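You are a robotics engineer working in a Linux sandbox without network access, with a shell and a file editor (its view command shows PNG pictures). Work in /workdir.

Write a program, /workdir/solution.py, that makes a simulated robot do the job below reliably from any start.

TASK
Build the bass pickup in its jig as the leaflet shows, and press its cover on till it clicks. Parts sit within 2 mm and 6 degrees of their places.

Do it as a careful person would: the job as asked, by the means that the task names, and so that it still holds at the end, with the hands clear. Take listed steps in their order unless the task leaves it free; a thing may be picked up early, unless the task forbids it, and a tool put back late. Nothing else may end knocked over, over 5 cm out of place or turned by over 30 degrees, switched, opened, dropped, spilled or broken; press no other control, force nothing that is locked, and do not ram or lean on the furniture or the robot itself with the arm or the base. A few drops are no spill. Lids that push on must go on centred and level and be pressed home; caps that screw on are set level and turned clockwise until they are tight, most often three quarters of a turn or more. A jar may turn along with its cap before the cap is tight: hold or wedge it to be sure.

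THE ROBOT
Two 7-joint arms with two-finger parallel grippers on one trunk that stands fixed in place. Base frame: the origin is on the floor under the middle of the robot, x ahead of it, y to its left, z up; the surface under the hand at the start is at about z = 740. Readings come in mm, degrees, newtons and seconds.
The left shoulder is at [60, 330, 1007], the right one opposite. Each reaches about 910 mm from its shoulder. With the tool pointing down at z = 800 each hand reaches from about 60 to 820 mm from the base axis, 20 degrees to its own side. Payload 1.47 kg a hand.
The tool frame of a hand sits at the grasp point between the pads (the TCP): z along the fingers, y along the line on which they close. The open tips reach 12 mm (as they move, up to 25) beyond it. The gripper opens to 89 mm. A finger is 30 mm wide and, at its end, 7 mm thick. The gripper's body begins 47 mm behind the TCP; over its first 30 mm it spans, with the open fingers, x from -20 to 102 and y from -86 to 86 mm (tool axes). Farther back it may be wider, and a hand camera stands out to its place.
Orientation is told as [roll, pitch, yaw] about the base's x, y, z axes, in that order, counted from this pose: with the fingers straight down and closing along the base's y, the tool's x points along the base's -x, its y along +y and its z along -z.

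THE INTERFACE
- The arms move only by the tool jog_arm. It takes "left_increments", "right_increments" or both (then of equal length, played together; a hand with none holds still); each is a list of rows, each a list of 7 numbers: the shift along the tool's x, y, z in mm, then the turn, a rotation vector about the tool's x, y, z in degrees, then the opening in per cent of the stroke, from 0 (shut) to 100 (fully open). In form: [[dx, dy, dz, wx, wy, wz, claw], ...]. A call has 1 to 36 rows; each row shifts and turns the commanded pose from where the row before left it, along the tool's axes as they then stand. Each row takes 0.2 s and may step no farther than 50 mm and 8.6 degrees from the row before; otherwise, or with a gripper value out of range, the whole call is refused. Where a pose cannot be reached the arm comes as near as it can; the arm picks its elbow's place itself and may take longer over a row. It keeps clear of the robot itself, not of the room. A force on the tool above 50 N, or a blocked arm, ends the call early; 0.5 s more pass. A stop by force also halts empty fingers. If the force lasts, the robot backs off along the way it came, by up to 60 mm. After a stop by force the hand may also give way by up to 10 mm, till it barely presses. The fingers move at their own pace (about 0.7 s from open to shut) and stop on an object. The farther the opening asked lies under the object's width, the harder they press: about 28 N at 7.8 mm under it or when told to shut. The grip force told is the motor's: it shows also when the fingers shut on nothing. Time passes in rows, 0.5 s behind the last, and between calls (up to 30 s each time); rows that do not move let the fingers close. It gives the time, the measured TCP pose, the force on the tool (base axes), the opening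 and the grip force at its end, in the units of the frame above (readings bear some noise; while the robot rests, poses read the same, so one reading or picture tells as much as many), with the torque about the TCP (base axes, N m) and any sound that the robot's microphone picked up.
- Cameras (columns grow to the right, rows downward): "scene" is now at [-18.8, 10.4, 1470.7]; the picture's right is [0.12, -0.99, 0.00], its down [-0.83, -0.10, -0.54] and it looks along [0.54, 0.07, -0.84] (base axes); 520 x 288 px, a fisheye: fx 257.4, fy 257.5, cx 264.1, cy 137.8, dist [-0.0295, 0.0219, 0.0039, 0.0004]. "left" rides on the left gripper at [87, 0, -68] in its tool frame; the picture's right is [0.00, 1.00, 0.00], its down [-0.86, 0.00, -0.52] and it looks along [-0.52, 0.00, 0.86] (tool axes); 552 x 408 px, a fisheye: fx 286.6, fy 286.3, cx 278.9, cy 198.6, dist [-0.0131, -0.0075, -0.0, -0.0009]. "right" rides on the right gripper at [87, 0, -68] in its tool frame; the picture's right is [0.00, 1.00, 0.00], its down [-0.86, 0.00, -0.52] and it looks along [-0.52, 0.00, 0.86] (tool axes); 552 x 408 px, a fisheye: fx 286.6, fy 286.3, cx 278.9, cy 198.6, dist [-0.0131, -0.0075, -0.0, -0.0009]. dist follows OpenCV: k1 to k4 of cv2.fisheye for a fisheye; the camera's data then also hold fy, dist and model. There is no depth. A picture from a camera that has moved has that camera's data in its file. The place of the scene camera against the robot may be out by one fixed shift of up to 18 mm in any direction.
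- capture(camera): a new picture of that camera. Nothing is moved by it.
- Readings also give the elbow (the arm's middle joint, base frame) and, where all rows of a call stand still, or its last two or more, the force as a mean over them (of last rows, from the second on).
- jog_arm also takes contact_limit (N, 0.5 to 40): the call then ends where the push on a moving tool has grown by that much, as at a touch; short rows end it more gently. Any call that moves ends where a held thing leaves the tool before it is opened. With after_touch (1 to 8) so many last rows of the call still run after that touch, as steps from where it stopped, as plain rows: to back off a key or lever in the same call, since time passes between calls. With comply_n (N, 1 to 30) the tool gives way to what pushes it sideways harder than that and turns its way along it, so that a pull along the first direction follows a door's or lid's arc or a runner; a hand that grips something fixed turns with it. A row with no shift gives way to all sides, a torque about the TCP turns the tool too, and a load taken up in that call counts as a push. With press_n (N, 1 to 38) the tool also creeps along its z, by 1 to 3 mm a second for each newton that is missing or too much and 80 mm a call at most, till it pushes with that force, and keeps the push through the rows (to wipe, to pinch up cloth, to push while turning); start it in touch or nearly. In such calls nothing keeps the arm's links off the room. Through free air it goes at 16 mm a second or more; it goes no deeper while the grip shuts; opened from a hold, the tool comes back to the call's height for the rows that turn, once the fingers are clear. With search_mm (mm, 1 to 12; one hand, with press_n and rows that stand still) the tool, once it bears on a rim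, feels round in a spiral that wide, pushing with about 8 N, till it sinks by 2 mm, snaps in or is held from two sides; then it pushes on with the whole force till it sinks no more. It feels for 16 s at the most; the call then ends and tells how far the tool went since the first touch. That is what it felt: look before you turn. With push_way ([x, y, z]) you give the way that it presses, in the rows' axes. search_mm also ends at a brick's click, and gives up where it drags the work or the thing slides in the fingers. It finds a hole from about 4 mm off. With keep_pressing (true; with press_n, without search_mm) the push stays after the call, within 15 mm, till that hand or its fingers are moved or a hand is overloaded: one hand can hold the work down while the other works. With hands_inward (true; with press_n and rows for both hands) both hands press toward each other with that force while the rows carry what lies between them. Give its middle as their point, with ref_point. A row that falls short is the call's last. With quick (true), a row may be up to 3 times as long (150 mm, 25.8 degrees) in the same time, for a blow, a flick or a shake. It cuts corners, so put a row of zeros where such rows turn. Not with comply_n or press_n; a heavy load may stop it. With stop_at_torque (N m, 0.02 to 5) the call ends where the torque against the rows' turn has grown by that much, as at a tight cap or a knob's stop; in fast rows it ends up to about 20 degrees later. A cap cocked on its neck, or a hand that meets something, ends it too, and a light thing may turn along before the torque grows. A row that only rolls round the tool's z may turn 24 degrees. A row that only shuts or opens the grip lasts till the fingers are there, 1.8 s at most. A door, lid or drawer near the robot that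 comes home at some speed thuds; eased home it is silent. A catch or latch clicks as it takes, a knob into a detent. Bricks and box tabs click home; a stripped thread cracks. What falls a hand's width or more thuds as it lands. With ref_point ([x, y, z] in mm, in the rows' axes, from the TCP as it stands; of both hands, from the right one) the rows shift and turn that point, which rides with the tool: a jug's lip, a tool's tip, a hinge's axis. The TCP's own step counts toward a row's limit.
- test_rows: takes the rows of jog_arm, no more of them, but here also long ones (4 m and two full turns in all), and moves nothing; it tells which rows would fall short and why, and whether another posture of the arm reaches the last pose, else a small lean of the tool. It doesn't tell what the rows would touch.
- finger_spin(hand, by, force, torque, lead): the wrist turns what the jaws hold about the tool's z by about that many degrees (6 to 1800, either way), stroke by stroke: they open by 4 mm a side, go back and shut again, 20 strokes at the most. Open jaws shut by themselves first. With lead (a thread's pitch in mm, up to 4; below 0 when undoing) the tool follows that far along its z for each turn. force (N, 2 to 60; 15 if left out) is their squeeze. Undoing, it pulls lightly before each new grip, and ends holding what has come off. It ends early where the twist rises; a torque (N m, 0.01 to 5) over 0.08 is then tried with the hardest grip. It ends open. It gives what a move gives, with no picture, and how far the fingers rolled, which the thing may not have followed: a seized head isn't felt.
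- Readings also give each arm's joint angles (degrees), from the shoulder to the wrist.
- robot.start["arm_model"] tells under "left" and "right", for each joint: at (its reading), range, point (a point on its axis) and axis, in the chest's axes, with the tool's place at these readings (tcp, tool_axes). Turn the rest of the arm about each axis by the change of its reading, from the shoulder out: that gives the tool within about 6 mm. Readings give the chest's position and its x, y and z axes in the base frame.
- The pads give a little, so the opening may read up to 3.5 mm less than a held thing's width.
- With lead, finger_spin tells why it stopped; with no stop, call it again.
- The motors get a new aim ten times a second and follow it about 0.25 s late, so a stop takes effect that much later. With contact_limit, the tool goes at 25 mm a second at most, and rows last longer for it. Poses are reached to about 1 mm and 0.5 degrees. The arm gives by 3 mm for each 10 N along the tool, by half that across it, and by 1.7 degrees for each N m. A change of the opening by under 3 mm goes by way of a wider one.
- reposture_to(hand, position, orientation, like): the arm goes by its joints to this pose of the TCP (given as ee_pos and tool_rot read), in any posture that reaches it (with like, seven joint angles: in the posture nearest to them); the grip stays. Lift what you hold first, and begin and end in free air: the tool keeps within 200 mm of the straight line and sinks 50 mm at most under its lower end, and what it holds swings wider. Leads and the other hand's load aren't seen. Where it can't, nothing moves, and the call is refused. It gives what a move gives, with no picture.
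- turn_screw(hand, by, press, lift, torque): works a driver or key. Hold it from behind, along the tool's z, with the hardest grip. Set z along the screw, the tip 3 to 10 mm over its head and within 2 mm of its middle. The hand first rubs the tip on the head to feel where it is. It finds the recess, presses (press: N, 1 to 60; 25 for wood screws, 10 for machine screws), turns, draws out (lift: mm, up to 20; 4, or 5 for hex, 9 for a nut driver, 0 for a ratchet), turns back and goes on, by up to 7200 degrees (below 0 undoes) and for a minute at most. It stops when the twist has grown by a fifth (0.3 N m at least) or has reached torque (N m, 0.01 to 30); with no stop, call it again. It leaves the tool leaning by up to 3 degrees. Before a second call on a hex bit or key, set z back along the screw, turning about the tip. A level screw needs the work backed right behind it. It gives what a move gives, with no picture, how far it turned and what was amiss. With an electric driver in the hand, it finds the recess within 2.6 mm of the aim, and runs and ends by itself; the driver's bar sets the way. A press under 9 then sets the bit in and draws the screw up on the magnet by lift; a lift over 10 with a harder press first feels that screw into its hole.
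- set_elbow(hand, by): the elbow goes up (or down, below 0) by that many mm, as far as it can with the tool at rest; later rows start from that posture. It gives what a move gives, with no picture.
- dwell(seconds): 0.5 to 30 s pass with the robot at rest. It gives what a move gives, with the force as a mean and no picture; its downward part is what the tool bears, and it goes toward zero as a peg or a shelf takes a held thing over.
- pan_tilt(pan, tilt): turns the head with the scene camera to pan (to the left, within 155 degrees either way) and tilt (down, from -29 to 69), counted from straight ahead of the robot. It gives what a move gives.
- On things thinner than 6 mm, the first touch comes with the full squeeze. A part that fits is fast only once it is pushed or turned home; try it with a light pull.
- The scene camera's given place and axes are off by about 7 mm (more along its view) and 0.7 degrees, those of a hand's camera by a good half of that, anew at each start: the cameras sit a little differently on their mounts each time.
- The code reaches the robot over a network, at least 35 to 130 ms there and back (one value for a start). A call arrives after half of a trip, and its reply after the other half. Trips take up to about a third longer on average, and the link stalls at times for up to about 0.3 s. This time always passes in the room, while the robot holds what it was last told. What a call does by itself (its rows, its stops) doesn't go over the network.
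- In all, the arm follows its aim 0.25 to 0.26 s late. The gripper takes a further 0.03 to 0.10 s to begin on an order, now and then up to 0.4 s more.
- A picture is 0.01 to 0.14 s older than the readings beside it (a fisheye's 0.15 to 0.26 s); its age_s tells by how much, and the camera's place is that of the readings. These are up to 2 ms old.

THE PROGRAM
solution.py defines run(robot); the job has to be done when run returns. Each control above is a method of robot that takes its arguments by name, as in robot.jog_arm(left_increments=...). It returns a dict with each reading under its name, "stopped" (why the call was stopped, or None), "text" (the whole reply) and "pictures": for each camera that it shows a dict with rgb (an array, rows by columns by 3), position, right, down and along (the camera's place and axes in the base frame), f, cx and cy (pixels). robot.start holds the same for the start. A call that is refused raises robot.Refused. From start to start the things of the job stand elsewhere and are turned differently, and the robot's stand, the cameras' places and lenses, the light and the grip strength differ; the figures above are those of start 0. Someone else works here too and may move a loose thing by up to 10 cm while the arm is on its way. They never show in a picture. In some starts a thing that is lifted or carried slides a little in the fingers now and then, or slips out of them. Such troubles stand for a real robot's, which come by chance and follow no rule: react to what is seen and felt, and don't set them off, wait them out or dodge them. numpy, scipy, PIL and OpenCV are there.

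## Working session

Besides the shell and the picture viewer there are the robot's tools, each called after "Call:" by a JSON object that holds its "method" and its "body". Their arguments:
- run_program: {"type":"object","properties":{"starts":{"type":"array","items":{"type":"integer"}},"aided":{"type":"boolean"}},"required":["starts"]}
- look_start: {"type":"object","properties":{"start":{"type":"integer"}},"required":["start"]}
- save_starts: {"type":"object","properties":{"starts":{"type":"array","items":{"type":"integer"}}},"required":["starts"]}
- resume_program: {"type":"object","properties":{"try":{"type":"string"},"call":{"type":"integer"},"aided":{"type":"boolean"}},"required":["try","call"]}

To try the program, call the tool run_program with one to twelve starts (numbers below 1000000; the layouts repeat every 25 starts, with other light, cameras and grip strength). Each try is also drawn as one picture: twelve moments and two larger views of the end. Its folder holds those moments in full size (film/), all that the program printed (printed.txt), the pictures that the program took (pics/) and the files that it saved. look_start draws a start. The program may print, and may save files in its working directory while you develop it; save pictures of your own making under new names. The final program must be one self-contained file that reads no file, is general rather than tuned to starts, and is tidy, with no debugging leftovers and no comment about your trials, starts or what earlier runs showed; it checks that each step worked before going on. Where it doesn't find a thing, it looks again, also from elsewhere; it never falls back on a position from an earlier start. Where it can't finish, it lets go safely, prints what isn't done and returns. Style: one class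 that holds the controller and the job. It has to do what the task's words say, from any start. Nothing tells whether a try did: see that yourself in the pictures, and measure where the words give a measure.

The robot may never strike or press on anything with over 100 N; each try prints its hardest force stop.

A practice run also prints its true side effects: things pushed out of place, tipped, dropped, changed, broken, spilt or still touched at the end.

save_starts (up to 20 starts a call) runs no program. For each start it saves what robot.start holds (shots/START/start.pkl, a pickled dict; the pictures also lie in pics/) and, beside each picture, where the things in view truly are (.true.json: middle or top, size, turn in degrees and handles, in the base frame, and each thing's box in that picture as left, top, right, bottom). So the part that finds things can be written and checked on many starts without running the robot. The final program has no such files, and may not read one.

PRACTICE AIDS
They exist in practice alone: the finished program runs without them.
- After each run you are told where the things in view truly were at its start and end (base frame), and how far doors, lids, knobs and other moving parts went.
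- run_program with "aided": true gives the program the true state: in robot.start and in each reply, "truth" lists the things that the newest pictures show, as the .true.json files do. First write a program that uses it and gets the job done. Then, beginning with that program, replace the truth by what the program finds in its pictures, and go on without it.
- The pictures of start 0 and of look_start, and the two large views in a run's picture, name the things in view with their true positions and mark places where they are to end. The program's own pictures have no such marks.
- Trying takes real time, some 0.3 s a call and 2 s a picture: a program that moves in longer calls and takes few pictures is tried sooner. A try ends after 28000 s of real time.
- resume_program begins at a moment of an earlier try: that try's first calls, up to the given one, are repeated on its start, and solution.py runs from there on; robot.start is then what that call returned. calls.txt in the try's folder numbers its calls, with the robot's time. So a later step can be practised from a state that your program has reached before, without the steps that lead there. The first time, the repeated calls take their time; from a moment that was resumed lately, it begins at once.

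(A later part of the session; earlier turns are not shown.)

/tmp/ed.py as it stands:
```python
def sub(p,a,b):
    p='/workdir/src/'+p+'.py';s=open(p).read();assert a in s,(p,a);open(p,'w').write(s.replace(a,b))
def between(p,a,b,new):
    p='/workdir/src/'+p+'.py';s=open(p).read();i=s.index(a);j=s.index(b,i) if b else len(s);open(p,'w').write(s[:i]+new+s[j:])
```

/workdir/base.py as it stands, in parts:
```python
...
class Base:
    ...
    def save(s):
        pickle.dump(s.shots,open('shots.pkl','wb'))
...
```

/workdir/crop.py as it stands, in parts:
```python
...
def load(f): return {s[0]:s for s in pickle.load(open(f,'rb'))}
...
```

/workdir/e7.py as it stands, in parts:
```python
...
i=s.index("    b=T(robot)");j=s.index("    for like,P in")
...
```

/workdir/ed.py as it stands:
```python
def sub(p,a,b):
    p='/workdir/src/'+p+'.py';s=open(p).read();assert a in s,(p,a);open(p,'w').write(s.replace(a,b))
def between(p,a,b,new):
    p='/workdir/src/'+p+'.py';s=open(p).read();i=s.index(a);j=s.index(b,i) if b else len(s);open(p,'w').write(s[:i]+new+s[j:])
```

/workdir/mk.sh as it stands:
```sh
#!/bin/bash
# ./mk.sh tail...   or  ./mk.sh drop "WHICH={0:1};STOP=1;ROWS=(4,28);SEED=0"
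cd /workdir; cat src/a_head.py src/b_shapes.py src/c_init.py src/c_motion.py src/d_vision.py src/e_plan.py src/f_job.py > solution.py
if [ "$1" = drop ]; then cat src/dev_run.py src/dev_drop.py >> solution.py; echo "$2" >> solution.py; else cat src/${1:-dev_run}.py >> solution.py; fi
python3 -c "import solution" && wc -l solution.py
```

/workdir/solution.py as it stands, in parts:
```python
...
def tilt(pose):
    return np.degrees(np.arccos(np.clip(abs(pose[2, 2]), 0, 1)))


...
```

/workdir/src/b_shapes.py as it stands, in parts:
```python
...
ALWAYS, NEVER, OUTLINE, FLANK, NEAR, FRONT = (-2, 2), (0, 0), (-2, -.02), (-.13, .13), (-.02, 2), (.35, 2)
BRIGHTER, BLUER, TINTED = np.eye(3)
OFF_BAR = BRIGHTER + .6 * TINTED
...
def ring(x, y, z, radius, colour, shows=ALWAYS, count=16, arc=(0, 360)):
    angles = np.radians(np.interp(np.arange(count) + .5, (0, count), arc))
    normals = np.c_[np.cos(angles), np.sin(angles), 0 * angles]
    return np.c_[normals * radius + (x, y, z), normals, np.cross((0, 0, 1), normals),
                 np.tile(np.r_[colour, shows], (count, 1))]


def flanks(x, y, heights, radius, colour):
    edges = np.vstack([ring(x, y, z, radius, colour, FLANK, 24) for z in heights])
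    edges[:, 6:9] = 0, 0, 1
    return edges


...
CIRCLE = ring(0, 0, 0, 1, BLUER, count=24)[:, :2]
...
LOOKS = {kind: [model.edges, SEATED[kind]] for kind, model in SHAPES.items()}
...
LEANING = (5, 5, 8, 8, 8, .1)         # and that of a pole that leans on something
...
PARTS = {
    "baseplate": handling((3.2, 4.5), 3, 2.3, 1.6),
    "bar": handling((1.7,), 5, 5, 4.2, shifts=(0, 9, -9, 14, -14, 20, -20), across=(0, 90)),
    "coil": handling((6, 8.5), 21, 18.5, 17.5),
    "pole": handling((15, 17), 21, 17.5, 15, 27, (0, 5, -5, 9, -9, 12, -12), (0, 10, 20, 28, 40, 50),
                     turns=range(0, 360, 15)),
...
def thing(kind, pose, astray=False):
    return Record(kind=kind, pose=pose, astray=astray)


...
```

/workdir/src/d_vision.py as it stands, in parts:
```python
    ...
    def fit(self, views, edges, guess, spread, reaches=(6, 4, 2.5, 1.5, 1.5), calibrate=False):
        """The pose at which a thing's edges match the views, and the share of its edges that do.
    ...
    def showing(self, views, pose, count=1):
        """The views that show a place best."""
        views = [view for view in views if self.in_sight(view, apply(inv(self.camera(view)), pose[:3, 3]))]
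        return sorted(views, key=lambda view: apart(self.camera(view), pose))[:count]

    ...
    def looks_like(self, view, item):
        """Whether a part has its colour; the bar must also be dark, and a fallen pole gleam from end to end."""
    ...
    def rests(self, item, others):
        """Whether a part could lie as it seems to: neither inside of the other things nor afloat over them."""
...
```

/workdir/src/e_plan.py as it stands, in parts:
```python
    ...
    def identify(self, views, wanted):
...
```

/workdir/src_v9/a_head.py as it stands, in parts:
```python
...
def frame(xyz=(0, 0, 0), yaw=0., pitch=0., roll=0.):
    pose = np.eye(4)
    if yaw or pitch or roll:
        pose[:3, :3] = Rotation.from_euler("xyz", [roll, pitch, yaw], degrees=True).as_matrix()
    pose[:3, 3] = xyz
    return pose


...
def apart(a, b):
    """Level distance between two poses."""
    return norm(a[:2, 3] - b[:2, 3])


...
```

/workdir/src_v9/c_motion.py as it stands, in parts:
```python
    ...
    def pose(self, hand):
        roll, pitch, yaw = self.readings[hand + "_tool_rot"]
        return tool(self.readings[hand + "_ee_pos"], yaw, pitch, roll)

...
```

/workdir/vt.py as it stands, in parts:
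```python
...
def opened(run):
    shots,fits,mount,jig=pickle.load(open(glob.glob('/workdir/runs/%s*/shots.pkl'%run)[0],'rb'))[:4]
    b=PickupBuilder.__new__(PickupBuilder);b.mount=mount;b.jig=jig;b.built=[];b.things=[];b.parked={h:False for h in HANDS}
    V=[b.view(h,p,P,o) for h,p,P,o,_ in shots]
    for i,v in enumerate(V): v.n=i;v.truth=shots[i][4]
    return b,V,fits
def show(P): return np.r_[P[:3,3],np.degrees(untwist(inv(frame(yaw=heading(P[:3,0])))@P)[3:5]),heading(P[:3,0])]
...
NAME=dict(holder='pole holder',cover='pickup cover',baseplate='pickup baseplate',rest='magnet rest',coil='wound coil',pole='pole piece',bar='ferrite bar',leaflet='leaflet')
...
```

```bash
cd /workdir; cat > d14.py <<'E'
from vt import *
A=(('056_start201',(640,-165,752),180,35),('056_start202',(539,-90,752),180,42),('056_start205',(590,-133,752),180,37),('056_start209',(698,2,752),90,31),
('056_start200',(670,-48,752),90,36),('056_start203',(636,-97,752),90,37),('056_start212',(653,-197,752),90,38),('055_start211',(608,-147,752),90,39))
def mk(r,col,fc): return np.vstack([ring(0,0,23.6,r,col,count=24),flanks(0,0,range(3,18,3),4.8,fc),ring(0,0,.8,4.7,fc,FRONT,24)])
M=LOOKS['pole']+[mk(4.4,.4*TINTED-BRIGHTER,BRIGHTER),mk(4.4,.4*TINTED-BRIGHTER,OFF_BAR),mk(4.4,TINTED-BRIGHTER,TINTED+BRIGHTER),mk(4.4,TINTED-.5*BRIGHTER,TINTED+.5*BRIGHTER),mk(4.4,TINTED,TINTED),mk(4.1,TINTED-.5*BRIGHTER,TINTED+.5*BRIGHTER)]
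for run,c,yaw,t in A:
    b,V,F=opened(run);b.tries=3;st=pickle.load(open('runs/%s/shots.pkl'%run,'rb'))[4]
    P=frame(c,yaw,-t)@frame((0,0,-12));n=0
    for kind,ns,others,count,lost in st:
        shown=b.showing([V[i] for i in ns],P@frame((0,0,24)),4)
        if kind!='pole' or len(ns)>4 or len(shown)<4 or n>1: continue
        n+=1;R=[b.fit(shown,e,P,LEANING,(8,6,4,2.5,1.5,1.5)) for e in M];it=thing('pole',R[6][0],True)
        print(run[-3:],ns[0],' '.join('%.2f/%d'%(m,np.degrees(np.arccos(Q[:3,2]@P[:3,2]))) for Q,m in R),b.rests(it,[thing(k,p) for k,p in others]),[int(b.looks_like(v,it)) for v in shown])
E
python3 d14.py
```

```text
201 37 0.52/12 0.50/11 0.55/9 0.66/11 0.66/11 0.69/11 0.63/11 0.45/10 0.57/11 True [1, 1, 1, 1]
202 37 0.57/7 0.52/7 0.55/18 0.62/7 0.64/7 0.66/7 0.58/7 0.48/12 0.54/7 True [0, 1, 1, 1]
202 57 0.60/7 0.54/7 0.65/7 0.59/8 0.60/7 0.61/7 0.59/7 0.41/10 0.53/7 True [0, 1, 1, 1]
205 37 0.62/2 0.54/1 0.64/4 0.67/1 0.69/1 0.69/2 0.73/2 0.61/6 0.66/2 True [0, 1, 1, 1]
205 57 0.74/2 0.66/1 0.79/2 0.66/2 0.67/1 0.70/1 0.68/1 0.57/7 0.67/2 True [0, 1, 1, 1]
209 37 0.57/2 0.45/1 0.57/3 0.51/2 0.57/2 0.60/2 0.67/2 0.57/3 0.72/1 True [1, 1, 1, 0]
209 57 0.62/3 0.55/1 0.65/7 0.55/3 0.61/3 0.63/3 0.65/3 0.53/6 0.65/2 True [1, 1, 1, 1]
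200 37 0.54/5 0.41/2 0.57/2 0.59/3 0.62/3 0.64/3 0.74/4 0.67/4 0.77/4 True [1, 1, 1, 1]
203 37 0.54/3 0.40/3 0.57/8 0.60/3 0.64/3 0.70/4 0.72/3 0.54/5 0.68/3 True [1, 1, 1, 1]
212 37 0.53/3 0.43/2 0.59/4 0.60/2 0.66/3 0.66/3 0.68/3 0.56/6 0.70/3 True [1, 1, 1, 1]
211 37 0.42/5 0.32/6 0.54/6 0.42/4 0.45/4 0.50/4 0.55/3 0.51/6 0.50/3 True [1, 1, 0, 1]
211 93 0.39/5 0.34/6 0.58/10 0.53/5 0.53/5 0.60/5 0.58/5 0.48/8 0.49/4 True [1, 1, 1, 1]
```

```bash
cd /workdir; python3 - <<'E'
from ed import sub
sub('d_vision','''        postures = list(product(looks, slants, [spread]))
        if kind == "pole" and self.tries > 2:
            postures += product(LOOKS[kind][:2], 35 * CIRCLE[::3], [LEANING])
''','''        postures = [(edges, slant, spread, .62 if kind == "pole" else .45) for edges, slant in product(looks, slants)]
        if kind == "pole" and self.tries > 2:
            postures += [(LEANING_POLE, slant, (5, 5, 8, 8, 8, .1), .54) for slant in 35 * CIRCLE[::3]]
''')
sub('d_vision','for edges, slant, spread in postures','for edges, slant, spread, least in postures')
sub('d_vision','''(match > (.62 if kind == "pole" else .45) and''','''(match > least and''')
sub('b_shapes','''LEANING = (5, 5, 8, 8, 8, .1)         # and that of a pole that leans on something
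''','')
sub('b_shapes','''# The outlines by which a part that may lie anyhow''','''# A pole that leans on something has a grey top, while its flanks mirror what is under them.
LEANING_POLE = np.vstack([ring(0, 0, 23.6, 4.4, TINTED - .75 * BRIGHTER, count=24),
                          flanks(0, 0, range(3, 18, 3), 4.8, TINTED + .75 * BRIGHTER),
                          ring(0, 0, .8, 4.7, TINTED + .75 * BRIGHTER, FRONT, 24)])
# The outlines by which a part that may lie anyhow''')
E
OMP_NUM_THREADS=1 timeout 200 python3 d13.py; OMP_NUM_THREADS=1 timeout 170 python3 se.py '05[45]' 4 pole 1 3 | cut -c1-220
```

```text
056_start201 v37 n4 7s 0.68 d1.0 a11
056_start201 v21 n16 5s 0.74 d1.0 a9 | 0.67 d248.1 a35 | 0.62 d8.7 a41
056_start201 v41 n4 6s 
056_start202 v37 n4 7s 0.65 d1.3 a8
056_start202 v21 n16 5s 
056_start202 v57 n4 6s 0.62 d7.2 a42 | 0.55 d147.8 a38
056_start205 v37 n4 7s 0.73 d1.0 a2
056_start205 v21 n16 5s 0.73 d2.5 a15
056_start205 v57 n4 6s 0.72 d1.1 a2
056_start209 v37 n4 5s 0.66 d0.4 a2 | 0.55 d152.7 a18
056_start209 v21 n16 5s 0.69 d2.3 a3
056_start209 v57 n4 5s 0.67 d0.1 a3
056_start200 v37 n4 7s 0.70 d0.8 a4
056_start200 v21 n16 5s 0.79 d1.4 a3 | 0.72 d270.1 a36
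056_start200 v41 n4 6s 
056_start203 v37 n4 3s 0.71 d0.6 a4
056_start203 v21 n16 5s 0.78 d0.4 a5 | 0.67 d273.9 a37
056_start203 v41 n4 6s 
056_start212 v37 n4 5s 0.67 d1.0 a3
056_start212 v21 n16 5s 0.73 d0.7 a5
055_start211 v37 n4 6s 
055_start211 v21 n16 5s 0.79 d1.2 a8 | 0.73 d243.6 a39
055_start211 v41 n4 4s 
054_start201 pole v89 10s T[[520, -343, 745, -20, 90]] | OK1.1 0.76  | BAD 0.55 p[666, -97, 785, 28, -37, -5]
054_start203 pole v135 13s T[[657, -94, 745, 128, 90]] | OK1.1 0.71 
055_start201 pole v47 13s T[[692, -137, 745, 35, 90], [653, -123, 753, 76, 23]] | OK0.9 0.68 
055_start202 pole v37 11s T[[606, -37, 745, 102, 90]] | OK0.6 0.63 
055_start203 pole v37 10s T[[654, -75, 745, 57, 90]] | OK1.2 0.66 
055_start204 pole v37 12s T[[694, -93, 745, -61, 90]] | OK2.0 0.59 f[696, -93, 745, 1, -6, 32] | BAD 0.47 f[695, -93, 752, -4, 37, 23]
055_start205 pole v37 11s T[[677, -45, 745, 141, 90]] | OK0.4 0.67 
055_start207 pole v37 11s T[[557, 12, 745, 173, 90]] | OK1.0 0.55 
055_start209 pole v37 13s T[[710, 18, 745, -68, 90], [737, 99, 752, 177, 0]] | OK0.8 0.91  | OK0.5 0.62 
055_start211 pole v37 9s T[[608, -147, 752, 162, 39]]
055_start212 pole v47 12s T[[667, -183, 745, -85, 90]] | OK1.2 0.63 
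055_start220 pole v37 12s T[[669, -1, 745, 26, 90]] | OK1.3 0.66  | BAD 0.50 f[670, 0, 753, 0, 36, 117]
055_start223 pole v46 10s T[[554, -91, 745, -177, 90]] | OK1.7 0.64 f[554, -89, 746, 0, -4, 95]
```

```bash
cd /workdir; python3 - <<'E'
from ed import sub
sub('d_vision','(5, 5, 8, 8, 8, .1), .54)','(5, 5, 8, 8, 8, .1), .58)')
sub('d_vision','''(match > least and''','''(match > least and tilt(fitted) > norm(slant) - 20 and''')
E
./mk.sh final; cp solution.py final_v4.py; cp -r src src_v10; awk 'length>120{print FILENAME": "FNR}' solution.py; python3 -m pyflakes solution.py 2>&1 | head; python3 - <<'E'
import ast,re,collections
s=open('/workdir/solution.py').read();t=ast.parse(s)
names=[n.name for n in ast.walk(t) if isinstance(n,ast.FunctionDef)]+[x.id for n in t.body if isinstance(n,ast.Assign) for g in n.targets for x in ast.walk(g) if isinstance(x,ast.Name)]
print('unused',[n for n in set(names) if len(re.findall(r'\b'+n+r'\b',s))<2])
E
diff final_v3.py solution.py; sed -i 's/if kind!=.pole. or n>2 or len(ns)>4 and n>1/if kind!="pole" or n>0/' d13.py; OMP_NUM_THREADS=1 python3 d13.py
```

```text
1456 solution.py
python3.13: No module named pyflakes
unused ['__init__']
238a239,242
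> # A pole that leans on something has a grey top, while its flanks mirror what is under them.
> LEANING_POLE = np.vstack([ring(0, 0, 23.6, 4.4, TINTED - .75 * BRIGHTER, count=24),
>                           flanks(0, 0, range(3, 18, 3), 4.8, TINTED + .75 * BRIGHTER),
>                           ring(0, 0, .8, 4.7, TINTED + .75 * BRIGHTER, FRONT, 24)])
331c335
<         self.heard = ""
---
>         self.clicked = False          # whether the cover has been heard to snap on
356c360
<         self.heard += str(reply.get("heard", ""))
---
>         self.clicked |= len(self.todo) < 2 and any(sound in str(reply.get("heard")) for sound in ("snap", "click"))
706c710
<     def showing(self, views, pose, count=2):
---
>     def showing(self, views, pose, count=1):
758,759c762,763
<             near = [views] if kind == "leaflet" else [[view] for view in self.showing(views, raised(pose, model.face))]
<             for shown in near:
---
>             near = self.showing(views, raised(pose, model.face), max(2, len(views) // 4))
>             for shown in [views] if kind == "leaflet" else [[view] for view in near]:
792a797,799
>         postures = [(edges, slant, spread, .62 if kind == "pole" else .45) for edges, slant in product(looks, slants)]
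>         if kind == "pole" and self.tries > 2:
>             postures += [(LEANING_POLE, slant, (5, 5, 8, 8, 8, .1), .58) for slant in 35 * CIRCLE[::3]]
795c802
<             for edges, slant in product(looks, slants * (len(shown) > 1)):
---
>             for edges, slant, spread, least in postures * (len(shown) > 1):
799c806
<                 if (match > (.62 if kind == "pole" else .45) and self.rests(item, others)
---
>                 if (match > least and tilt(fitted) > norm(slant) - 20 and self.rests(item, others)
970,971c977,978
<             if lean and length > 60:  # only the lower corners of the pads hold it
<                 along, edge, cost = 7 - shift, 13, cost + 6 + lean / 6
---
>             if lean and length > 20:  # only the lower corners of the pads hold it
>                 along, edge, cost = np.clip(7 - shift, 3 - length / 2, length / 2 - 1), 13, cost + 6 + lean / 6
1198a1206,1246
>     def lanes(self, item):
>         """The straight ways from a fallen pole to more open table: cost, a frame with x along the way, length."""
>         others = points_of([other for other in self.standing() if other is not item])
>         others = others[abs(others[:, 2] - item.pose[2, 3] - 21) < 18.5, :2]
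>         low, high = WORK_AREA + (self.jig["left"] - item.pose)[:2, 3]
>         for yaw in range(0, 360, 15):
>             lane, costs = frame(item.pose[:3, 3], heading(self.jig["left"][:3, 0]) + yaw), {}
>             for length in range(5, 100, 5):
>                 way = length * lane[:2, 0]
>                 gap = norm(others - lane[:2, 3] - way, axis=1).min()
>                 if gap < 4 or (way < low.clip(max=-12)).any() or (way > high.clip(min=12)).any():
>                     break
>                 if length >= 20:
>                     costs[length] = length / 10 + max(32 - gap, 0)
>             if costs:
>                 yield min(costs.values()) + 2 * self.tries * self.chance.random(), lane, min(costs, key=costs.get)
> 
>     def sweep(self, item):
>         """Pushes a fallen pole ahead of the shut fingers, as it would roll from under them. Tells whether it could."""
>         best = np.inf, None, None, None
>         for toil, lane, length in sorted(self.lanes(item), key=first):
>             way = (length + 18) * lane[:3, 0]
>             obstacles = self.obstacles(thing(item.kind, shifted(lane, way / 3)),
>                                        [other for other in self.standing() if other is not item])
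>             obstacles = np.vstack([points_of([item])] + [obstacles - share * way for share in np.linspace(0, 1, 10)])
>             for lean, turn, aside, hand in product((0, 20, 40), (90, 270, 0, 180), (0, -4, 4, -8, 8, -12, 12), HANDS):
>                 broad = turn % 180 and not lean
>                 cost = toil + lean / 5 + 4 * (not broad) + aside ** 2 / (25 if broad else 12)
>                 pose = lane @ tool((-30, aside, 2.5), turn, lean) @ frame((13 * (lean > 0), 0, -fingertip(0)))
>                 if cost + 1.5 < best[0] and self.in_reach(hand, shifted(pose, way)):
>                     best = min(best, (cost + self.stance(hand, [pose], 0, obstacles)[0], hand, pose, way), key=first)
>         _, hand, pose, way = best
>         if hand:
>             self.come_over(hand, item, pose, 0)
>             self.go(hand, lifted(pose, self.aim[hand][2, 3] - pose[2, 3] - 4), step=3)
>             if not self.feel(hand, pose, step=1.5):
>                 self.feel(hand, shifted(pose, way), 4, 3)
>                 self.lost = shifted(item.pose, .7 * way)
>             self.rise(hand)
>         return bool(hand)
> 
1200,1203c1248,1253
<         goals = self.way_out(item, seat)
<         if not goals:
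<             raise Setback(f"the {item.kind} cannot be slid to where it can be gripped")
<         self.slide(item, goals[:10])
---
>         """Brings a part that cannot be gripped to where it can."""
>         if item.kind != "fallen pole" or not self.sweep(item):
>             goals = self.way_out(item, seat)
>             if not goals:
>                 raise Setback(f"the {item.kind} cannot be slid to where it can be gripped")
>             self.slide(item, goals[:10])
1246c1296
<         height, reached = part.entry + 3 - seat[2, 3], {}
---
>         height, reached, clicked = part.entry + 3 - seat[2, 3], {}, self.clicked
1254,1255c1304,1305
<                 self.move(hand, raised(self.aim[hand], .5 if reached[spot] < enough else 3), step=1.5, rest=0)
<             if reached[spot] < enough or not touched:
---
>                 self.move(hand, raised(self.aim[hand], .5), rest=0)
>             if reached[spot] < enough or not touched or (self.clicked and not clicked):
1256a1307
>             self.move(hand, raised(self.aim[hand], 2.5), step=1.5, rest=0)
1303c1354
<             if self.clicked():
---
>             if self.clicked:
1306c1357
<         if not self.clicked():
---
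>         if not self.clicked:
1309,1311d1359
<     def clicked(self):
<         return "snap" in self.heard or "click" in self.heard
< 
1336a1385,1386
>         if not plan and items[0].kind == "fallen pole" and items[0].pose[2, 3] < self.jig["left"][2, 3] - 2:
>             plan = self.choose([item for item in self.things if item.kind == kind], seat)     # they may be in its way
1351c1401
<             hand, self.heard = plan.hand, ""
---
>             hand = plan.hand
056_start201 v37 n4 8s 0.68 d1.0 a11
056_start202 v37 n4 7s 0.65 d1.3 a8
056_start205 v37 n4 8s 0.73 d1.0 a2
056_start209 v37 n4 6s 0.66 d0.4 a2
056_start200 v37 n4 8s 0.70 d0.8 a4
056_start203 v37 n4 4s 0.71 d0.6 a4
056_start212 v37 n4 6s 0.67 d1.0 a3
055_start211 v37 n4 7s 
```

```bash
cd /workdir; cat > d15.py <<'E'
from vt import *
from multiprocessing import Pool
cv2.setNumThreads(1)
def one(d):
    run=d.split('/')[1];b,V,F=opened(run);st=pickle.load(open(d,'rb'))[4];out='';seen=set()
    for kind,ns,others,count,lost in st:
        if len(ns)<12 or ns[0] in seen or len(seen)>0: continue
        seen.add(ns[0]);views=[V[i] for i in ns];k=kind.split()[-1]
        nb=sum(kk in PARTS and apart(P,b.jig['left'])<45 for kk,P in others);b.built=[0]*nb
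        wanted=[kk for kk,P in others if kk in PARTS and apart(P,b.jig['left'])>45]+[k]*2
        r=b.identify(views,wanted);T=[t for v in views for t in v.truth]
        bad=[(i.kind,show(i.pose)[:2].round()) for i in r if i.kind in PARTS and not any(t['name']==NAME[i.kind] and norm(i.pose[:2,3]-t['centre'][:2])<5 and t['tilt']%180<5 for t in T)]
        out+='%s %s old %d new %d bad %s\n'%(run,k,len(wanted)-2,sum(i.kind in PARTS for i in r),bad)
    return out
with Pool(2) as p:
    for s in p.imap(one,sorted(glob.glob('runs/05[456]*/shots.pkl'))): print(s,end='',flush=True)
E
OMP_NUM_THREADS=1 timeout 150 python3 d15.py
```

```text
054_start203 pole old 3 new 3 bad []
055_start201 pole old 12 new 12 bad [('pole', array([ 652., -119.]))]
055_start202 pole old 12 new 12 bad []
055_start203 pole old 12 new 12 bad []
055_start204 pole old 12 new 12 bad []
055_start205 pole old 12 new 12 bad []
055_start207 pole old 12 new 12 bad []
055_start209 pole old 5 new 5 bad []
055_start211 pole old 12 new 12 bad []
055_start212 pole old 12 new 12 bad []
055_start220 pole old 12 new 12 bad []
055_start223 pole old 12 new 12 bad []
056_start200 pole old 12 new 12 bad []
056_start201 pole old 12 new 12 bad []
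056_start202 pole old 12 new 12 bad []
056_start203 pole old 12 new 12 bad []
056_start205 pole old 12 new 12 bad []
056_start209 pole old 12 new 12 bad []
056_start212 pole old 12 new 12 bad []
```

Call:
{"method": "run_program", "body": {"starts": [724,725,726,727,728,729,730,731,732,733,734,735]}}

```text
start 724: the program ran to its end; ended at 719 s after 486 calls; force stops 0; side effects: none; picture: runs/057_start724/film.png
truly, at the start (base frame, mm): pickup baseplate middle [431.0, 295.0, 750.0], turned 38.0 degrees; ferrite bar middle [472.0, 142.0, 757.0], turned -91.0 degrees; wound coil middle [518.0, 357.0, 746.0], turned -84.0 degrees; wound coil middle [638.0, 367.0, 746.0], turned -89.0 degrees; pole piece middle [552.0, 285.0, 752.0], turned -92.0 degrees; pole piece middle [398.0, -127.0, 752.0], turned 159.0 degrees; pole piece middle [403.0, 117.0, 752.0], turned -42.0 degrees; pole piece middle [495.0, -125.0, 752.0], turned -171.0 degrees; pole piece middle [690.0, -232.0, 752.0], turned 83.0 degrees; pole piece middle [461.0, 41.0, 752.0], turned 61.0 degrees; pole piece middle [368.0, -81.0, 752.0], turned 45.0 degrees; pole piece middle [375.0, 16.0, 752.0], turned -161.0 degrees; pickup cover middle [453.0, -24.0, 750.0], turned 7.0 degrees; pole holder middle [585.0, -80.0, 747.0], turned -90.0 degrees; magnet rest middle [472.0, 142.0, 747.0], turned -91.0 degrees; leaflet middle [833.0, 34.0, 873.0], turned -109.0 degrees
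truly, at the end (base frame, mm): pickup baseplate middle [575.0, 110.0, 769.0], turned -90.0 degrees; wound coil middle [586.0, 111.0, 773.0], turned -89.0 degrees; wound coil middle [563.0, 110.0, 773.0], turned 90.0 degrees; pole piece middle [564.0, 101.0, 773.0], turned -125.0 degrees; pole piece middle [587.0, 101.0, 773.0], turned -179.0 degrees; pole piece middle [587.0, 82.0, 773.0], turned -42.0 degrees; pole piece middle [563.0, 120.0, 773.0], turned -152.0 degrees; pole piece middle [564.0, 139.0, 773.0], turned 77.0 degrees; pole piece middle [586.0, 139.0, 773.0], turned 85.0 degrees; pole piece middle [586.0, 120.0, 773.0], turned -138.0 degrees; pickup cover middle [575.0, 110.0, 773.0], turned 90.0 degrees; tuning machine middle [655.0, -524.0, 758.0], turned -90.0 degrees; magnet rest middle [472.0, 142.0, 747.0], turned -91.0 degrees; tuning machine middle [655.0, -586.0, 758.0], turned -90.0 degrees; tuning machine middle [737.0, -524.0, 758.0], turned -90.0 degrees
The pickup is built and its cover has clicked.

start 725: the program ran to its end; ended at 944 s after 677 calls; force stops 0; side effects: none; picture: runs/057_start725/film.png
truly, at the start (base frame, mm): pickup baseplate middle [588.0, 239.0, 750.0], turned -102.0 degrees; ferrite bar middle [541.0, 103.0, 757.0], turned -96.0 degrees; wound coil middle [603.0, 36.0, 746.0], turned -95.0 degrees; wound coil middle [699.0, 322.0, 746.0], turned 147.0 degrees; pole piece middle [491.0, 215.0, 752.0], turned 129.0 degrees; pole piece middle [683.0, 192.0, 752.0], turned 156.0 degrees; pole piece middle [575.0, -75.0, 752.0], turned 37.0 degrees; pole piece middle [759.0, 116.0, 752.0], turned -86.0 degrees; pole piece middle [503.0, -90.0, 752.0], turned 81.0 degrees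; pole piece middle [670.0, 261.0, 752.0], turned 5.0 degrees; pole piece middle [558.0, -3.0, 752.0], turned 38.0 degrees; pole piece middle [592.0, 159.0, 752.0], turned 64.0 degrees; pickup cover middle [531.0, -176.0, 750.0], turned 173.0 degrees; pole holder middle [685.0, -130.0, 747.0], turned -90.0 degrees; magnet rest middle [541.0, 103.0, 747.0], turned -96.0 degrees
truly, at the end (base frame, mm): pole piece middle [686.0, 88.0, 773.0], turned 133.0 degrees; pole piece middle [664.0, 50.0, 773.0], turned 142.0 degrees; pole piece middle [686.0, 32.0, 773.0], turned 48.0 degrees; pole piece middle [664.0, 32.0, 773.0], turned -70.0 degrees; pole piece middle [686.0, 70.0, 773.0], turned 101.0 degrees; pole piece middle [664.0, 69.0, 773.0], turned -14.0 degrees; pole piece middle [687.0, 50.0, 773.0], turned 34.0 degrees; pole piece middle [664.0, 88.0, 773.0], turned 59.0 degrees; pickup cover middle [675.0, 60.0, 773.0], turned 90.0 degrees; magnet rest middle [541.0, 104.0, 747.0], turned -96.0 degrees
Setback: the coil slipped out of the fingers
The pickup is built and its cover has clicked.

start 726: the program ran to its end; ended at 699 s after 485 calls; force stops 0; side effects: none; picture: runs/057_start726/film.png
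truly, at the start (base frame, mm): pickup baseplate middle [536.0, 199.0, 750.0], turned -108.0 degrees; ferrite bar middle [515.0, -15.0, 757.0], turned -90.0 degrees; wound coil middle [599.0, 104.0, 746.0], turned 18.0 degrees; wound coil middle [702.0, 105.0, 746.0], turned -91.0 degrees; pole piece middle [691.0, -394.0, 752.0], turned -159.0 degrees; pole piece middle [726.0, -375.0, 752.0], turned -150.0 degrees; pole piece middle [766.0, -276.0, 752.0], turned 74.0 degrees; pole piece middle [606.0, -268.0, 752.0], turned -78.0 degrees; pole piece middle [600.0, 43.0, 752.0], turned 117.0 degrees; pole piece middle [766.0, -186.0, 752.0], turned -128.0 degrees; pole piece middle [747.0, -72.0, 752.0], turned -82.0 degrees; pole piece middle [505.0, -360.0, 752.0], turned -45.0 degrees; pickup cover middle [515.0, -147.0, 750.0], turned -14.0 degrees; magnet rest middle [515.0, -15.0, 747.0], turned -90.0 degrees; pole holder middle [685.0, -230.0, 747.0], turned -90.0 degrees
truly, at the end (base frame, mm): pickup baseplate middle [675.0, -40.0, 769.0], turned -90.0 degrees; ferrite bar middle [675.0, -40.0, 764.0], turned -89.0 degrees; wound coil middle [686.0, -40.0, 773.0], turned 90.0 degrees; wound coil middle [663.0, -40.0, 773.0], turned -90.0 degrees; pole piece middle [687.0, -31.0, 773.0], turned 146.0 degrees; pole piece middle [663.0, -50.0, 773.0], turned -118.0 degrees; pole piece middle [663.0, -31.0, 773.0], turned -54.0 degrees; pickup cover middle [675.0, -40.0, 773.0], turned 90.0 degrees; pole holder middle [685.0, -230.0, 747.0], turned -90.0 degrees
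The pickup is built and its cover has clicked.

start 727: the program ran to its end; ended at 819 s after 558 calls; force stops 0; side effects: none; picture: runs/057_start727/film.png
truly, at the start (base frame, mm): pickup baseplate middle [446.0, 224.0, 751.0], turned -139.0 degrees; ferrite bar middle [459.0, 71.0, 757.0], turned -105.0 degrees; wound coil middle [621.0, 312.0, 746.0], turned 33.0 degrees; wound coil middle [636.0, 205.0, 746.0], turned 55.0 degrees; pole piece middle [509.0, -152.0, 752.0], turned -92.0 degrees; pole piece middle [420.0, -23.0, 752.0], turned 12.0 degrees; pole piece middle [642.0, -77.0, 752.0], turned 169.0 degrees; pole piece middle [675.0, 88.0, 752.0], turned 153.0 degrees; pole piece middle [366.0, 147.0, 752.0], turned -79.0 degrees; pole piece middle [749.0, -172.0, 752.0], turned -42.0 degrees; pole piece middle [457.0, -48.0, 752.0], turned 25.0 degrees; pole piece middle [616.0, -239.0, 752.0], turned 37.0 degrees; pickup cover middle [415.0, -166.0, 750.0], turned -46.0 degrees; pole holder middle [585.0, -130.0, 747.0], turned -90.0 degrees; magnet rest middle [459.0, 71.0, 747.0], turned -105.0 degrees
truly, at the end (base frame, mm): pickup baseplate middle [575.0, 60.0, 769.0], turned 90.0 degrees; wound coil middle [586.0, 60.0, 773.0], turned -90.0 degrees; wound coil middle [564.0, 61.0, 773.0], turned -90.0 degrees; pole piece middle [586.0, 31.0, 773.0], turned -79.0 degrees; pole piece middle [587.0, 70.0, 773.0], turned 30.0 degrees; pole piece middle [563.0, 70.0, 773.0], turned 124.0 degrees; pole piece middle [563.0, 51.0, 773.0], turned -155.0 degrees; pole piece middle [586.0, 89.0, 773.0], turned -85.0 degrees; pole piece middle [586.0, 51.0, 773.0], turned 44.0 degrees; pole piece middle [563.0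, 89.0, 773.0], turned 56.0 degrees; pickup cover middle [575.0, 60.0, 773.0], turned 90.0 degrees; tuning machine middle [655.0, -574.0, 758.0], turned -90.0 degrees; tuning machine middle [655.0, -636.0, 758.0], turned -90.0 degrees; pole holder middle [585.0, -130.0, 747.0], turned -90.0 degrees; magnet rest middle [459.0, 71.0, 747.0], turned -105.0 degrees
Setback: the coil slipped out of the fingers
The pickup is built and its cover has clicked.

start 728: the program ran to its end; ended at 1331 s after 888 calls; force stops 0; side effects: none; picture: runs/057_start728/film.png
truly, at the start (base frame, mm): pickup baseplate middle [518.0, 202.0, 750.0], turned 65.0 degrees; ferrite bar middle [441.0, 34.0, 757.0], turned -95.0 degrees; wound coil middle [661.0, 234.0, 746.0], turned 36.0 degrees; wound coil middle [651.0, 141.0, 746.0], turned 168.0 degrees; pole piece middle [506.0, 6.0, 752.0], turned 168.0 degrees; pole piece middle [474.0, -198.0, 752.0], turned 3.0 degrees; pole piece middle [582.0, -362.0, 752.0], turned -102.0 degrees; pole piece middle [697.0, -75.0, 752.0], turned -63.0 degrees; pole piece middle [569.0, -188.0, 752.0], turned -179.0 degrees; pole piece middle [543.0, 122.0, 752.0], turned 62.0 degrees; pole piece middle [524.0, -185.0, 752.0], turned -74.0 degrees; pickup cover middle [502.0, -103.0, 750.0], turned -126.0 degrees; magnet rest middle [441.0, 34.0, 747.0], turned -95.0 degrees; pole holder middle [635.0, -180.0, 747.0], turned -90.0 degrees
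truly, at the end (base frame, mm): pickup baseplate middle [625.0, 10.0, 769.0], turned -90.0 degrees; wound coil middle [614.0, 10.0, 773.0], turned -90.0 degrees; wound coil middle [637.0, 10.0, 773.0], turned 90.0 degrees; pole piece middle [637.0, 19.0, 773.0], turned 169.0 degrees; pole piece middle [637.0, 39.0, 773.0], turned 24.0 degrees; pole piece middle [614.0, 20.0, 773.0], turned -72.0 degrees; pole piece middle [614.0, -18.0, 773.0], turned -33.0 degrees; pole piece middle [613.0, 39.0, 773.0], turned -4.0 degrees; pole piece middle [637.0, -18.0, 773.0], turned 41.0 degrees; pole piece middle [637.0, 1.0, 773.0], turned -67.0 degrees; pole piece middle [614.0, 1.0, 773.0], turned -59.0 degrees; pickup cover middle [625.0, 10.0, 773.0], turned -90.0 degrees; pole holder middle [635.0, -180.0, 747.0], turned -90.0 degrees
Setback: the pole slipped out of the fingers
Setback: the pole slipped out of the fingers
The pickup is built and its cover has clicked.

start 729: the program ran to its end; ended at 663 s after 476 calls; force stops 0; side effects: none; picture: runs/057_start729/film.png
truly, at the start (base frame, mm): pickup baseplate middle [508.0, 157.0, 751.0], turned -170.0 degrees; ferrite bar middle [517.0, -23.0, 757.0], turned -96.0 degrees; wound coil middle [617.0, 221.0, 746.0], turned 131.0 degrees; wound coil middle [740.0, 186.0, 746.0], turned -146.0 degrees; pole piece middle [587.0, 18.0, 752.0], turned 63.0 degrees; pole piece middle [592.0, 111.0, 752.0], turned -75.0 degrees; pole piece middle [602.0, -303.0, 752.0], turned -123.0 degrees; pole piece middle [632.0, -303.0, 752.0], turned 95.0 degrees; pole piece middle [496.0, 67.0, 752.0], turned 124.0 degrees; pole piece middle [582.0, -264.0, 752.0], turned 27.0 degrees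; pole piece middle [521.0, -222.0, 752.0], turned -114.0 degrees; pole piece middle [451.0, -79.0, 752.0], turned 68.0 degrees; pickup cover middle [570.0, -142.0, 750.0], turned -143.0 degrees; magnet rest middle [517.0, -23.0, 747.0], turned -96.0 degrees; pole holder middle [685.0, -180.0, 747.0], turned -90.0 degrees
truly, at the end (base frame, mm): pickup baseplate middle [675.0, 11.0, 769.0], turned 90.0 degrees; wound coil middle [687.0, 11.0, 773.0], turned 90.0 degrees; wound coil middle [664.0, 10.0, 773.0], turned 90.0 degrees; pole piece middle [664.0, 39.0, 773.0], turned 53.0 degrees; pole piece middle [664.0, 20.0, 773.0], turned -99.0 degrees; pole piece middle [687.0, 20.0, 773.0], turned 115.0 degrees; pole piece middle [687.0, -18.0, 773.0], turned 66.0 degrees; pole piece middle [687.0, 1.0, 773.0], turned -103.0 degrees; pole piece middle [687.0, 39.0, 773.0], turned 79.0 degrees; pickup cover middle [675.0, 11.0, 773.0], turned -90.0 degrees
The pickup is built and its cover has clicked.

start 730: the program ran to its end; ended at 1114 s after 790 calls; force stops 0; side effects: none; picture: runs/057_start730/film.png
truly, at the start (base frame, mm): pickup baseplate middle [461.0, 280.0, 750.0], turned 66.0 degrees; ferrite bar middle [464.0, 36.0, 757.0], turned -89.0 degrees; wound coil middle [546.0, 7.0, 746.0], turned 101.0 degrees; wound coil middle [515.0, 171.0, 746.0], turned 153.0 degrees; pole piece middle [551.0, -90.0, 752.0], turned 75.0 degrees; pole piece middle [444.0, -73.0, 752.0], turned -171.0 degrees; pole piece middle [531.0, -118.0, 752.0], turned -20.0 degrees; pole piece middle [615.0, -241.0, 752.0], turned -62.0 degrees; pole piece middle [505.0, 115.0, 752.0], turned 55.0 degrees; pole piece middle [742.0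, -193.0, 752.0], turned 35.0 degrees; pole piece middle [706.0, -99.0, 752.0], turned 30.0 degrees; pole piece middle [670.0, -227.0, 752.0], turned 21.0 degrees; pickup cover middle [542.0, -229.0, 750.0], turned -93.0 degrees; magnet rest middle [464.0, 36.0, 747.0], turned -89.0 degrees; pole holder middle [635.0, -130.0, 747.0], turned -90.0 degrees
truly, at the end (base frame, mm): pickup baseplate middle [625.0, 60.0, 769.0], turned -90.0 degrees; wound coil middle [614.0, 60.0, 773.0], turned 90.0 degrees; wound coil middle [637.0, 60.0, 773.0], turned 90.0 degrees; pole piece middle [637.0, 31.0, 773.0], turned 99.0 degrees; pole piece middle [637.0, 88.0, 773.0], turned -138.0 degrees; pole piece middle [637.0, 50.0, 773.0], turned -17.0 degrees; pole piece middle [637.0, 69.0, 773.0], turned 47.0 degrees; pole piece middle [614.0, 51.0, 773.0], turned 63.0 degrees; pickup cover middle [625.0, 60.0, 773.0], turned -90.0 degrees; tuning machine middle [705.0, -574.0, 758.0], turned -90.0 degrees
Setback: the baseplate does not sit in its seat
Setback: the baseplate does not sit in its seat
The pickup is built and its cover has clicked.

start 731: the program ran to its end; ended at 689 s after 480 calls; force stops 0; side effects: none; picture: runs/057_start731/film.png
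truly, at the start (base frame, mm): pickup baseplate middle [615.0, 140.0, 751.0], turned -7.0 degrees; ferrite bar middle [508.0, 78.0, 757.0], turned -109.0 degrees; wound coil middle [433.0, -33.0, 746.0], turned 90.0 degrees; wound coil middle [478.0, 182.0, 746.0], turned -157.0 degrees; pole piece middle [732.0, -7.0, 752.0], turned -39.0 degrees; pole piece middle [728.0, -163.0, 752.0], turned -136.0 degrees; pole piece middle [741.0, -55.0, 752.0], turned -85.0 degrees; pole piece middle [541.0, -60.0, 752.0], turned -109.0 degrees; pole piece middle [733.0, 31.0, 752.0], turned -101.0 degrees; pole piece middle [738.0, -117.0, 752.0], turned -11.0 degrees; pole piece middle [740.0, -316.0, 752.0], turned -132.0 degrees; pickup cover middle [520.0, -129.0, 750.0], turned -158.0 degrees; magnet rest middle [508.0, 78.0, 747.0], turned -109.0 degrees; pole holder middle [635.0, -180.0, 747.0], turned -90.0 degrees
truly, at the end (base frame, mm): pole piece middle [637.0, 1.0, 773.0], turned -72.0 degrees; pole piece middle [637.0, 20.0, 773.0], turned 164.0 degrees; pole piece middle [614.0, 1.0, 773.0], turned -135.0 degrees; pole piece middle [637.0, 39.0, 773.0], turned -105.0 degrees; pole piece middle [637.0, -18.0, 773.0], turned -80.0 degrees; pole piece middle [615.0, 39.0, 773.0], turned -75.0 degrees; pole piece middle [614.0, -19.0, 773.0], turned -2.0 degrees; pole piece middle [614.0, 20.0, 773.0], turned -52.0 degrees; pickup cover middle [625.0, 10.0, 773.0], turned 90.0 degrees; pole holder middle [635.0, -180.0, 747.0], turned -90.0 degrees; magnet rest middle [508.0, 78.0, 747.0], turned -109.0 degrees
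The pickup is built and its cover has clicked.

start 732: the program ran to its end; ended at 1343 s after 945 calls; force stops 0; side effects: none; picture: runs/057_start732/film.png
truly, at the start (base frame, mm): pickup baseplate middle [421.0, 377.0, 750.0], turned 120.0 degrees; ferrite bar middle [471.0, 85.0, 757.0], turned -83.0 degrees; wound coil middle [536.0, 277.0, 746.0], turned 161.0 degrees; wound coil middle [455.0, 222.0, 746.0], turned 100.0 degrees; pole piece middle [469.0, -29.0, 752.0], turned 4.0 degrees; pole piece middle [547.0, 23.0, 752.0], turned -122.0 degrees; pole piece middle [662.0, -146.0, 752.0], turned -28.0 degrees; pole piece middle [641.0, -230.0, 752.0], turned 33.0 degrees; pole piece middle [502.0, -120.0, 752.0], turned 23.0 degrees; pole piece middle [399.0, 36.0, 752.0], turned -151.0 degrees; pole piece middle [661.0, -38.0, 752.0], turned -101.0 degrees; pickup cover middle [428.0, -178.0, 750.0], turned 84.0 degrees; magnet rest middle [471.0, 85.0, 747.0], turned -83.0 degrees; pole holder middle [585.0, -80.0, 747.0], turned -90.0 degrees; leaflet middle [802.0, 101.0, 873.0], turned -94.0 degrees
truly, at the end (base frame, mm): pickup baseplate middle [575.0, 111.0, 769.0], turned 90.0 degrees; wound coil middle [586.0, 110.0, 773.0], turned 90.0 degrees; wound coil middle [563.0, 111.0, 773.0], turned 90.0 degrees; pole piece middle [586.0, 120.0, 773.0], turned 45.0 degrees; pole piece middle [586.0, 82.0, 773.0], turned -59.0 degrees; pole piece middle [563.0, 101.0, 773.0], turned 82.0 degrees; pole piece middle [563.0, 139.0, 773.0], turned 52.0 degrees; pole piece middle [563.0, 83.0, 773.0], turned -103.0 degrees; pole piece middle [586.0, 101.0, 773.0], turned 33.0 degrees; pole piece middle [586.0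, 139.0, 773.0], turned -118.0 degrees; pole piece middle [563.0, 121.0, 773.0], turned -146.0 degrees; pickup cover middle [575.0, 111.0, 773.0], turned 90.0 degrees; tuning machine middle [655.0, -524.0, 758.0], turned -90.0 degrees; tuning machine middle [655.0, -586.0, 758.0], turned -90.0 degrees; magnet rest middle [470.0, 85.0, 747.0], turned -83.0 degrees
Setback: the coil slipped out of the fingers
Setback: the fingers missed the coil
The pickup is built and its cover has clicked.

start 733: the program ran to its end; ended at 673 s after 482 calls; force stops 0; side effects: none; picture: runs/057_start733/film.png
truly, at the start (base frame, mm): pickup baseplate middle [554.0, 264.0, 750.0], turned -83.0 degrees; ferrite bar middle [535.0, -11.0, 757.0], turned -63.0 degrees; wound coil middle [649.0, 157.0, 746.0], turned 67.0 degrees; wound coil middle [501.0, 129.0, 746.0], turned -83.0 degrees; pole piece middle [548.0, -309.0, 752.0], turned -95.0 degrees; pole piece middle [607.0, -107.0, 752.0], turned 53.0 degrees; pole piece middle [464.0, -25.0, 752.0], turned 9.0 degrees; pole piece middle [562.0, 63.0, 752.0], turned 9.0 degrees; pole piece middle [753.0, -119.0, 752.0], turned 107.0 degrees; pole piece middle [763.0, 129.0, 752.0], turned 9.0 degrees; pole piece middle [556.0, 105.0, 752.0], turned 79.0 degrees; pole piece middle [669.0, -329.0, 752.0], turned -74.0 degrees; pickup cover middle [519.0, -158.0, 750.0], turned -92.0 degrees; magnet rest middle [535.0, -11.0, 747.0], turned -63.0 degrees; pole holder middle [685.0, -180.0, 747.0], turned -90.0 degrees
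truly, at the end (base frame, mm): pole piece middle [687.0, 20.0, 773.0], turned -75.0 degrees; pole piece middle [664.0, 39.0, 773.0], turned 59.0 degrees; pole piece middle [687.0, 39.0, 773.0], turned 25.0 degrees; pole piece middle [687.0, -18.0, 773.0], turned -2.0 degrees; pole piece middle [664.0, 1.0, 773.0], turned 130.0 degrees; pole piece middle [664.0, -18.0, 773.0], turned 50.0 degrees; pole piece middle [687.0, 1.0, 773.0], turned 65.0 degrees; pole piece middle [664.0, 20.0, 773.0], turned -53.0 degrees; pickup cover middle [675.0, 10.0, 773.0], turned -90.0 degrees
The pickup is built and its cover has clicked.

start 734: the program ran to its end; ended at 691 s after 487 calls; force stops 0; side effects: none; picture: runs/057_start734/film.png
truly, at the start (base frame, mm): pickup baseplate middle [763.0, 191.0, 751.0], turned 95.0 degrees; ferrite bar middle [541.0, 116.0, 757.0], turned -88.0 degrees; wound coil middle [552.0, 224.0, 746.0], turned -63.0 degrees; wound coil middle [678.0, 324.0, 746.0], turned 13.0 degrees; pole piece middle [616.0, -40.0, 752.0], turned -25.0 degrees; pole piece middle [698.0, -210.0, 752.0], turned 152.0 degrees; pole piece middle [577.0, -125.0, 752.0], turned -109.0 degrees; pole piece middle [476.0, 66.0, 752.0], turned -150.0 degrees; pole piece middle [527.0, -106.0, 752.0], turned -122.0 degrees; pole piece middle [595.0, 97.0, 752.0], turned -7.0 degrees; pole piece middle [613.0, 62.0, 752.0], turned -104.0 degrees; pickup cover middle [518.0, -13.0, 750.0], turned 110.0 degrees; pole holder middle [685.0, -80.0, 747.0], turned -90.0 degrees; magnet rest middle [541.0, 116.0, 747.0], turned -88.0 degrees
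truly, at the end (base frame, mm): pole piece middle [664.0, 139.0, 773.0], turned -8.0 degrees; pole piece middle [664.0, 119.0, 773.0], turned 169.0 degrees; pole piece middle [687.0, 101.0, 773.0], turned -81.0 degrees; pole piece middle [687.0, 139.0, 773.0], turned -140.0 degrees; pole piece middle [664.0, 100.0, 773.0], turned 152.0 degrees; pole piece middle [687.0, 120.0, 773.0], turned -95.0 degrees; pole piece middle [687.0, 82.0, 773.0], turned -28.0 degrees; pole piece middle [664.0, 81.0, 773.0], turned -114.0 degrees; pickup cover middle [675.0, 110.0, 773.0], turned 90.0 degrees; magnet rest middle [541.0, 116.0, 747.0], turned -88.0 degrees
The pickup is built and its cover has clicked.

start 735: the program ran to its end; ended at 682 s after 509 calls; force stops 0; side effects: none; picture: runs/057_start735/film.png
truly, at the start (base frame, mm): pickup baseplate middle [559.0, 263.0, 751.0], turned 144.0 degrees; ferrite bar middle [531.0, 22.0, 757.0], turned -95.0 degrees; wound coil middle [707.0, 356.0, 746.0], turned -163.0 degrees; wound coil middle [546.0, 144.0, 746.0], turned -174.0 degrees; pole piece middle [464.0, 176.0, 752.0], turned 99.0 degrees; pole piece middle [618.0, -139.0, 752.0], turned -58.0 degrees; pole piece middle [581.0, 24.0, 752.0], turned 171.0 degrees; pole piece middle [612.0, -96.0, 752.0], turned -108.0 degrees; pole piece middle [592.0, -32.0, 752.0], turned -16.0 degrees; pole piece middle [750.0, -27.0, 752.0], turned -65.0 degrees; pole piece middle [503.0, -57.0, 752.0], turned 152.0 degrees; pole piece middle [755.0, 87.0, 752.0], turned -55.0 degrees; pickup cover middle [537.0, -184.0, 750.0], turned 94.0 degrees; magnet rest middle [531.0, 22.0, 747.0], turned -95.0 degrees; pole holder middle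 [685.0, -130.0, 747.0], turned -90.0 degrees
truly, at the end (base frame, mm): wound coil middle [686.0, 61.0, 773.0], turned 90.0 degrees; pole piece middle [687.0, 89.0, 773.0], turned 101.0 degrees; pole piece middle [664.0, 70.0, 773.0], turned -78.0 degrees; pole piece middle [686.0, 51.0, 773.0], turned 169.0 degrees; pole piece middle [664.0, 89.0, 773.0], turned -78.0 degrees; pole piece middle [686.0, 32.0, 773.0], turned -15.0 degrees; pole piece middle [664.0, 51.0, 773.0], turned -58.0 degrees; pole piece middle [687.0, 70.0, 773.0], turned 172.0 degrees; pole piece middle [663.0, 32.0, 773.0], turned -14.0 degrees; pickup cover middle [675.0, 60.0, 773.0], turned 90.0 degrees
The pickup is built and its cover has clicked.
```

```bash
cd /workdir; cmp solution.py final_v4.py && echo same; ls runs/057_start726 runs/057_start726/film; ls runs/057_start726/pics | tail -4; python3 - <<'E'
import glob,os
from PIL import Image,ImageDraw
ims=[]
for s in range(724,736):
    fs=sorted(glob.glob(f'/workdir/runs/057_start{s}/pics/*.png'),key=lambda f:int(os.path.basename(f).split('_')[0]))
    im=Image.open(fs[-1]).convert('RGB').crop((140,130,420,370)).rotate(180).resize((392,336),Image.BICUBIC);ImageDraw.Draw(im).text((4,4),str(s),fill=(255,0,0));ims.append(im)
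S=Image.new('RGB',(392*4,336*3))
for i,im in enumerate(ims): S.paste(im,(392*(i%4),336*(i//4)))
S.save('/workdir/v/end057.png')
E
```

```text
same
runs/057_start726:
calls.txt
film
film.png
pics
printed.txt
solution.py

runs/057_start726/film:
00_0s.png
01_39s.png
02_61s.png
03_96s.png
04_121s.png
05_174s.png
06_218s.png
07_311s.png
08_384s.png
09_525s.png
10_614s.png
11_699s.png
516_right.json
516_right.png
528_right.json
528_right.png
```

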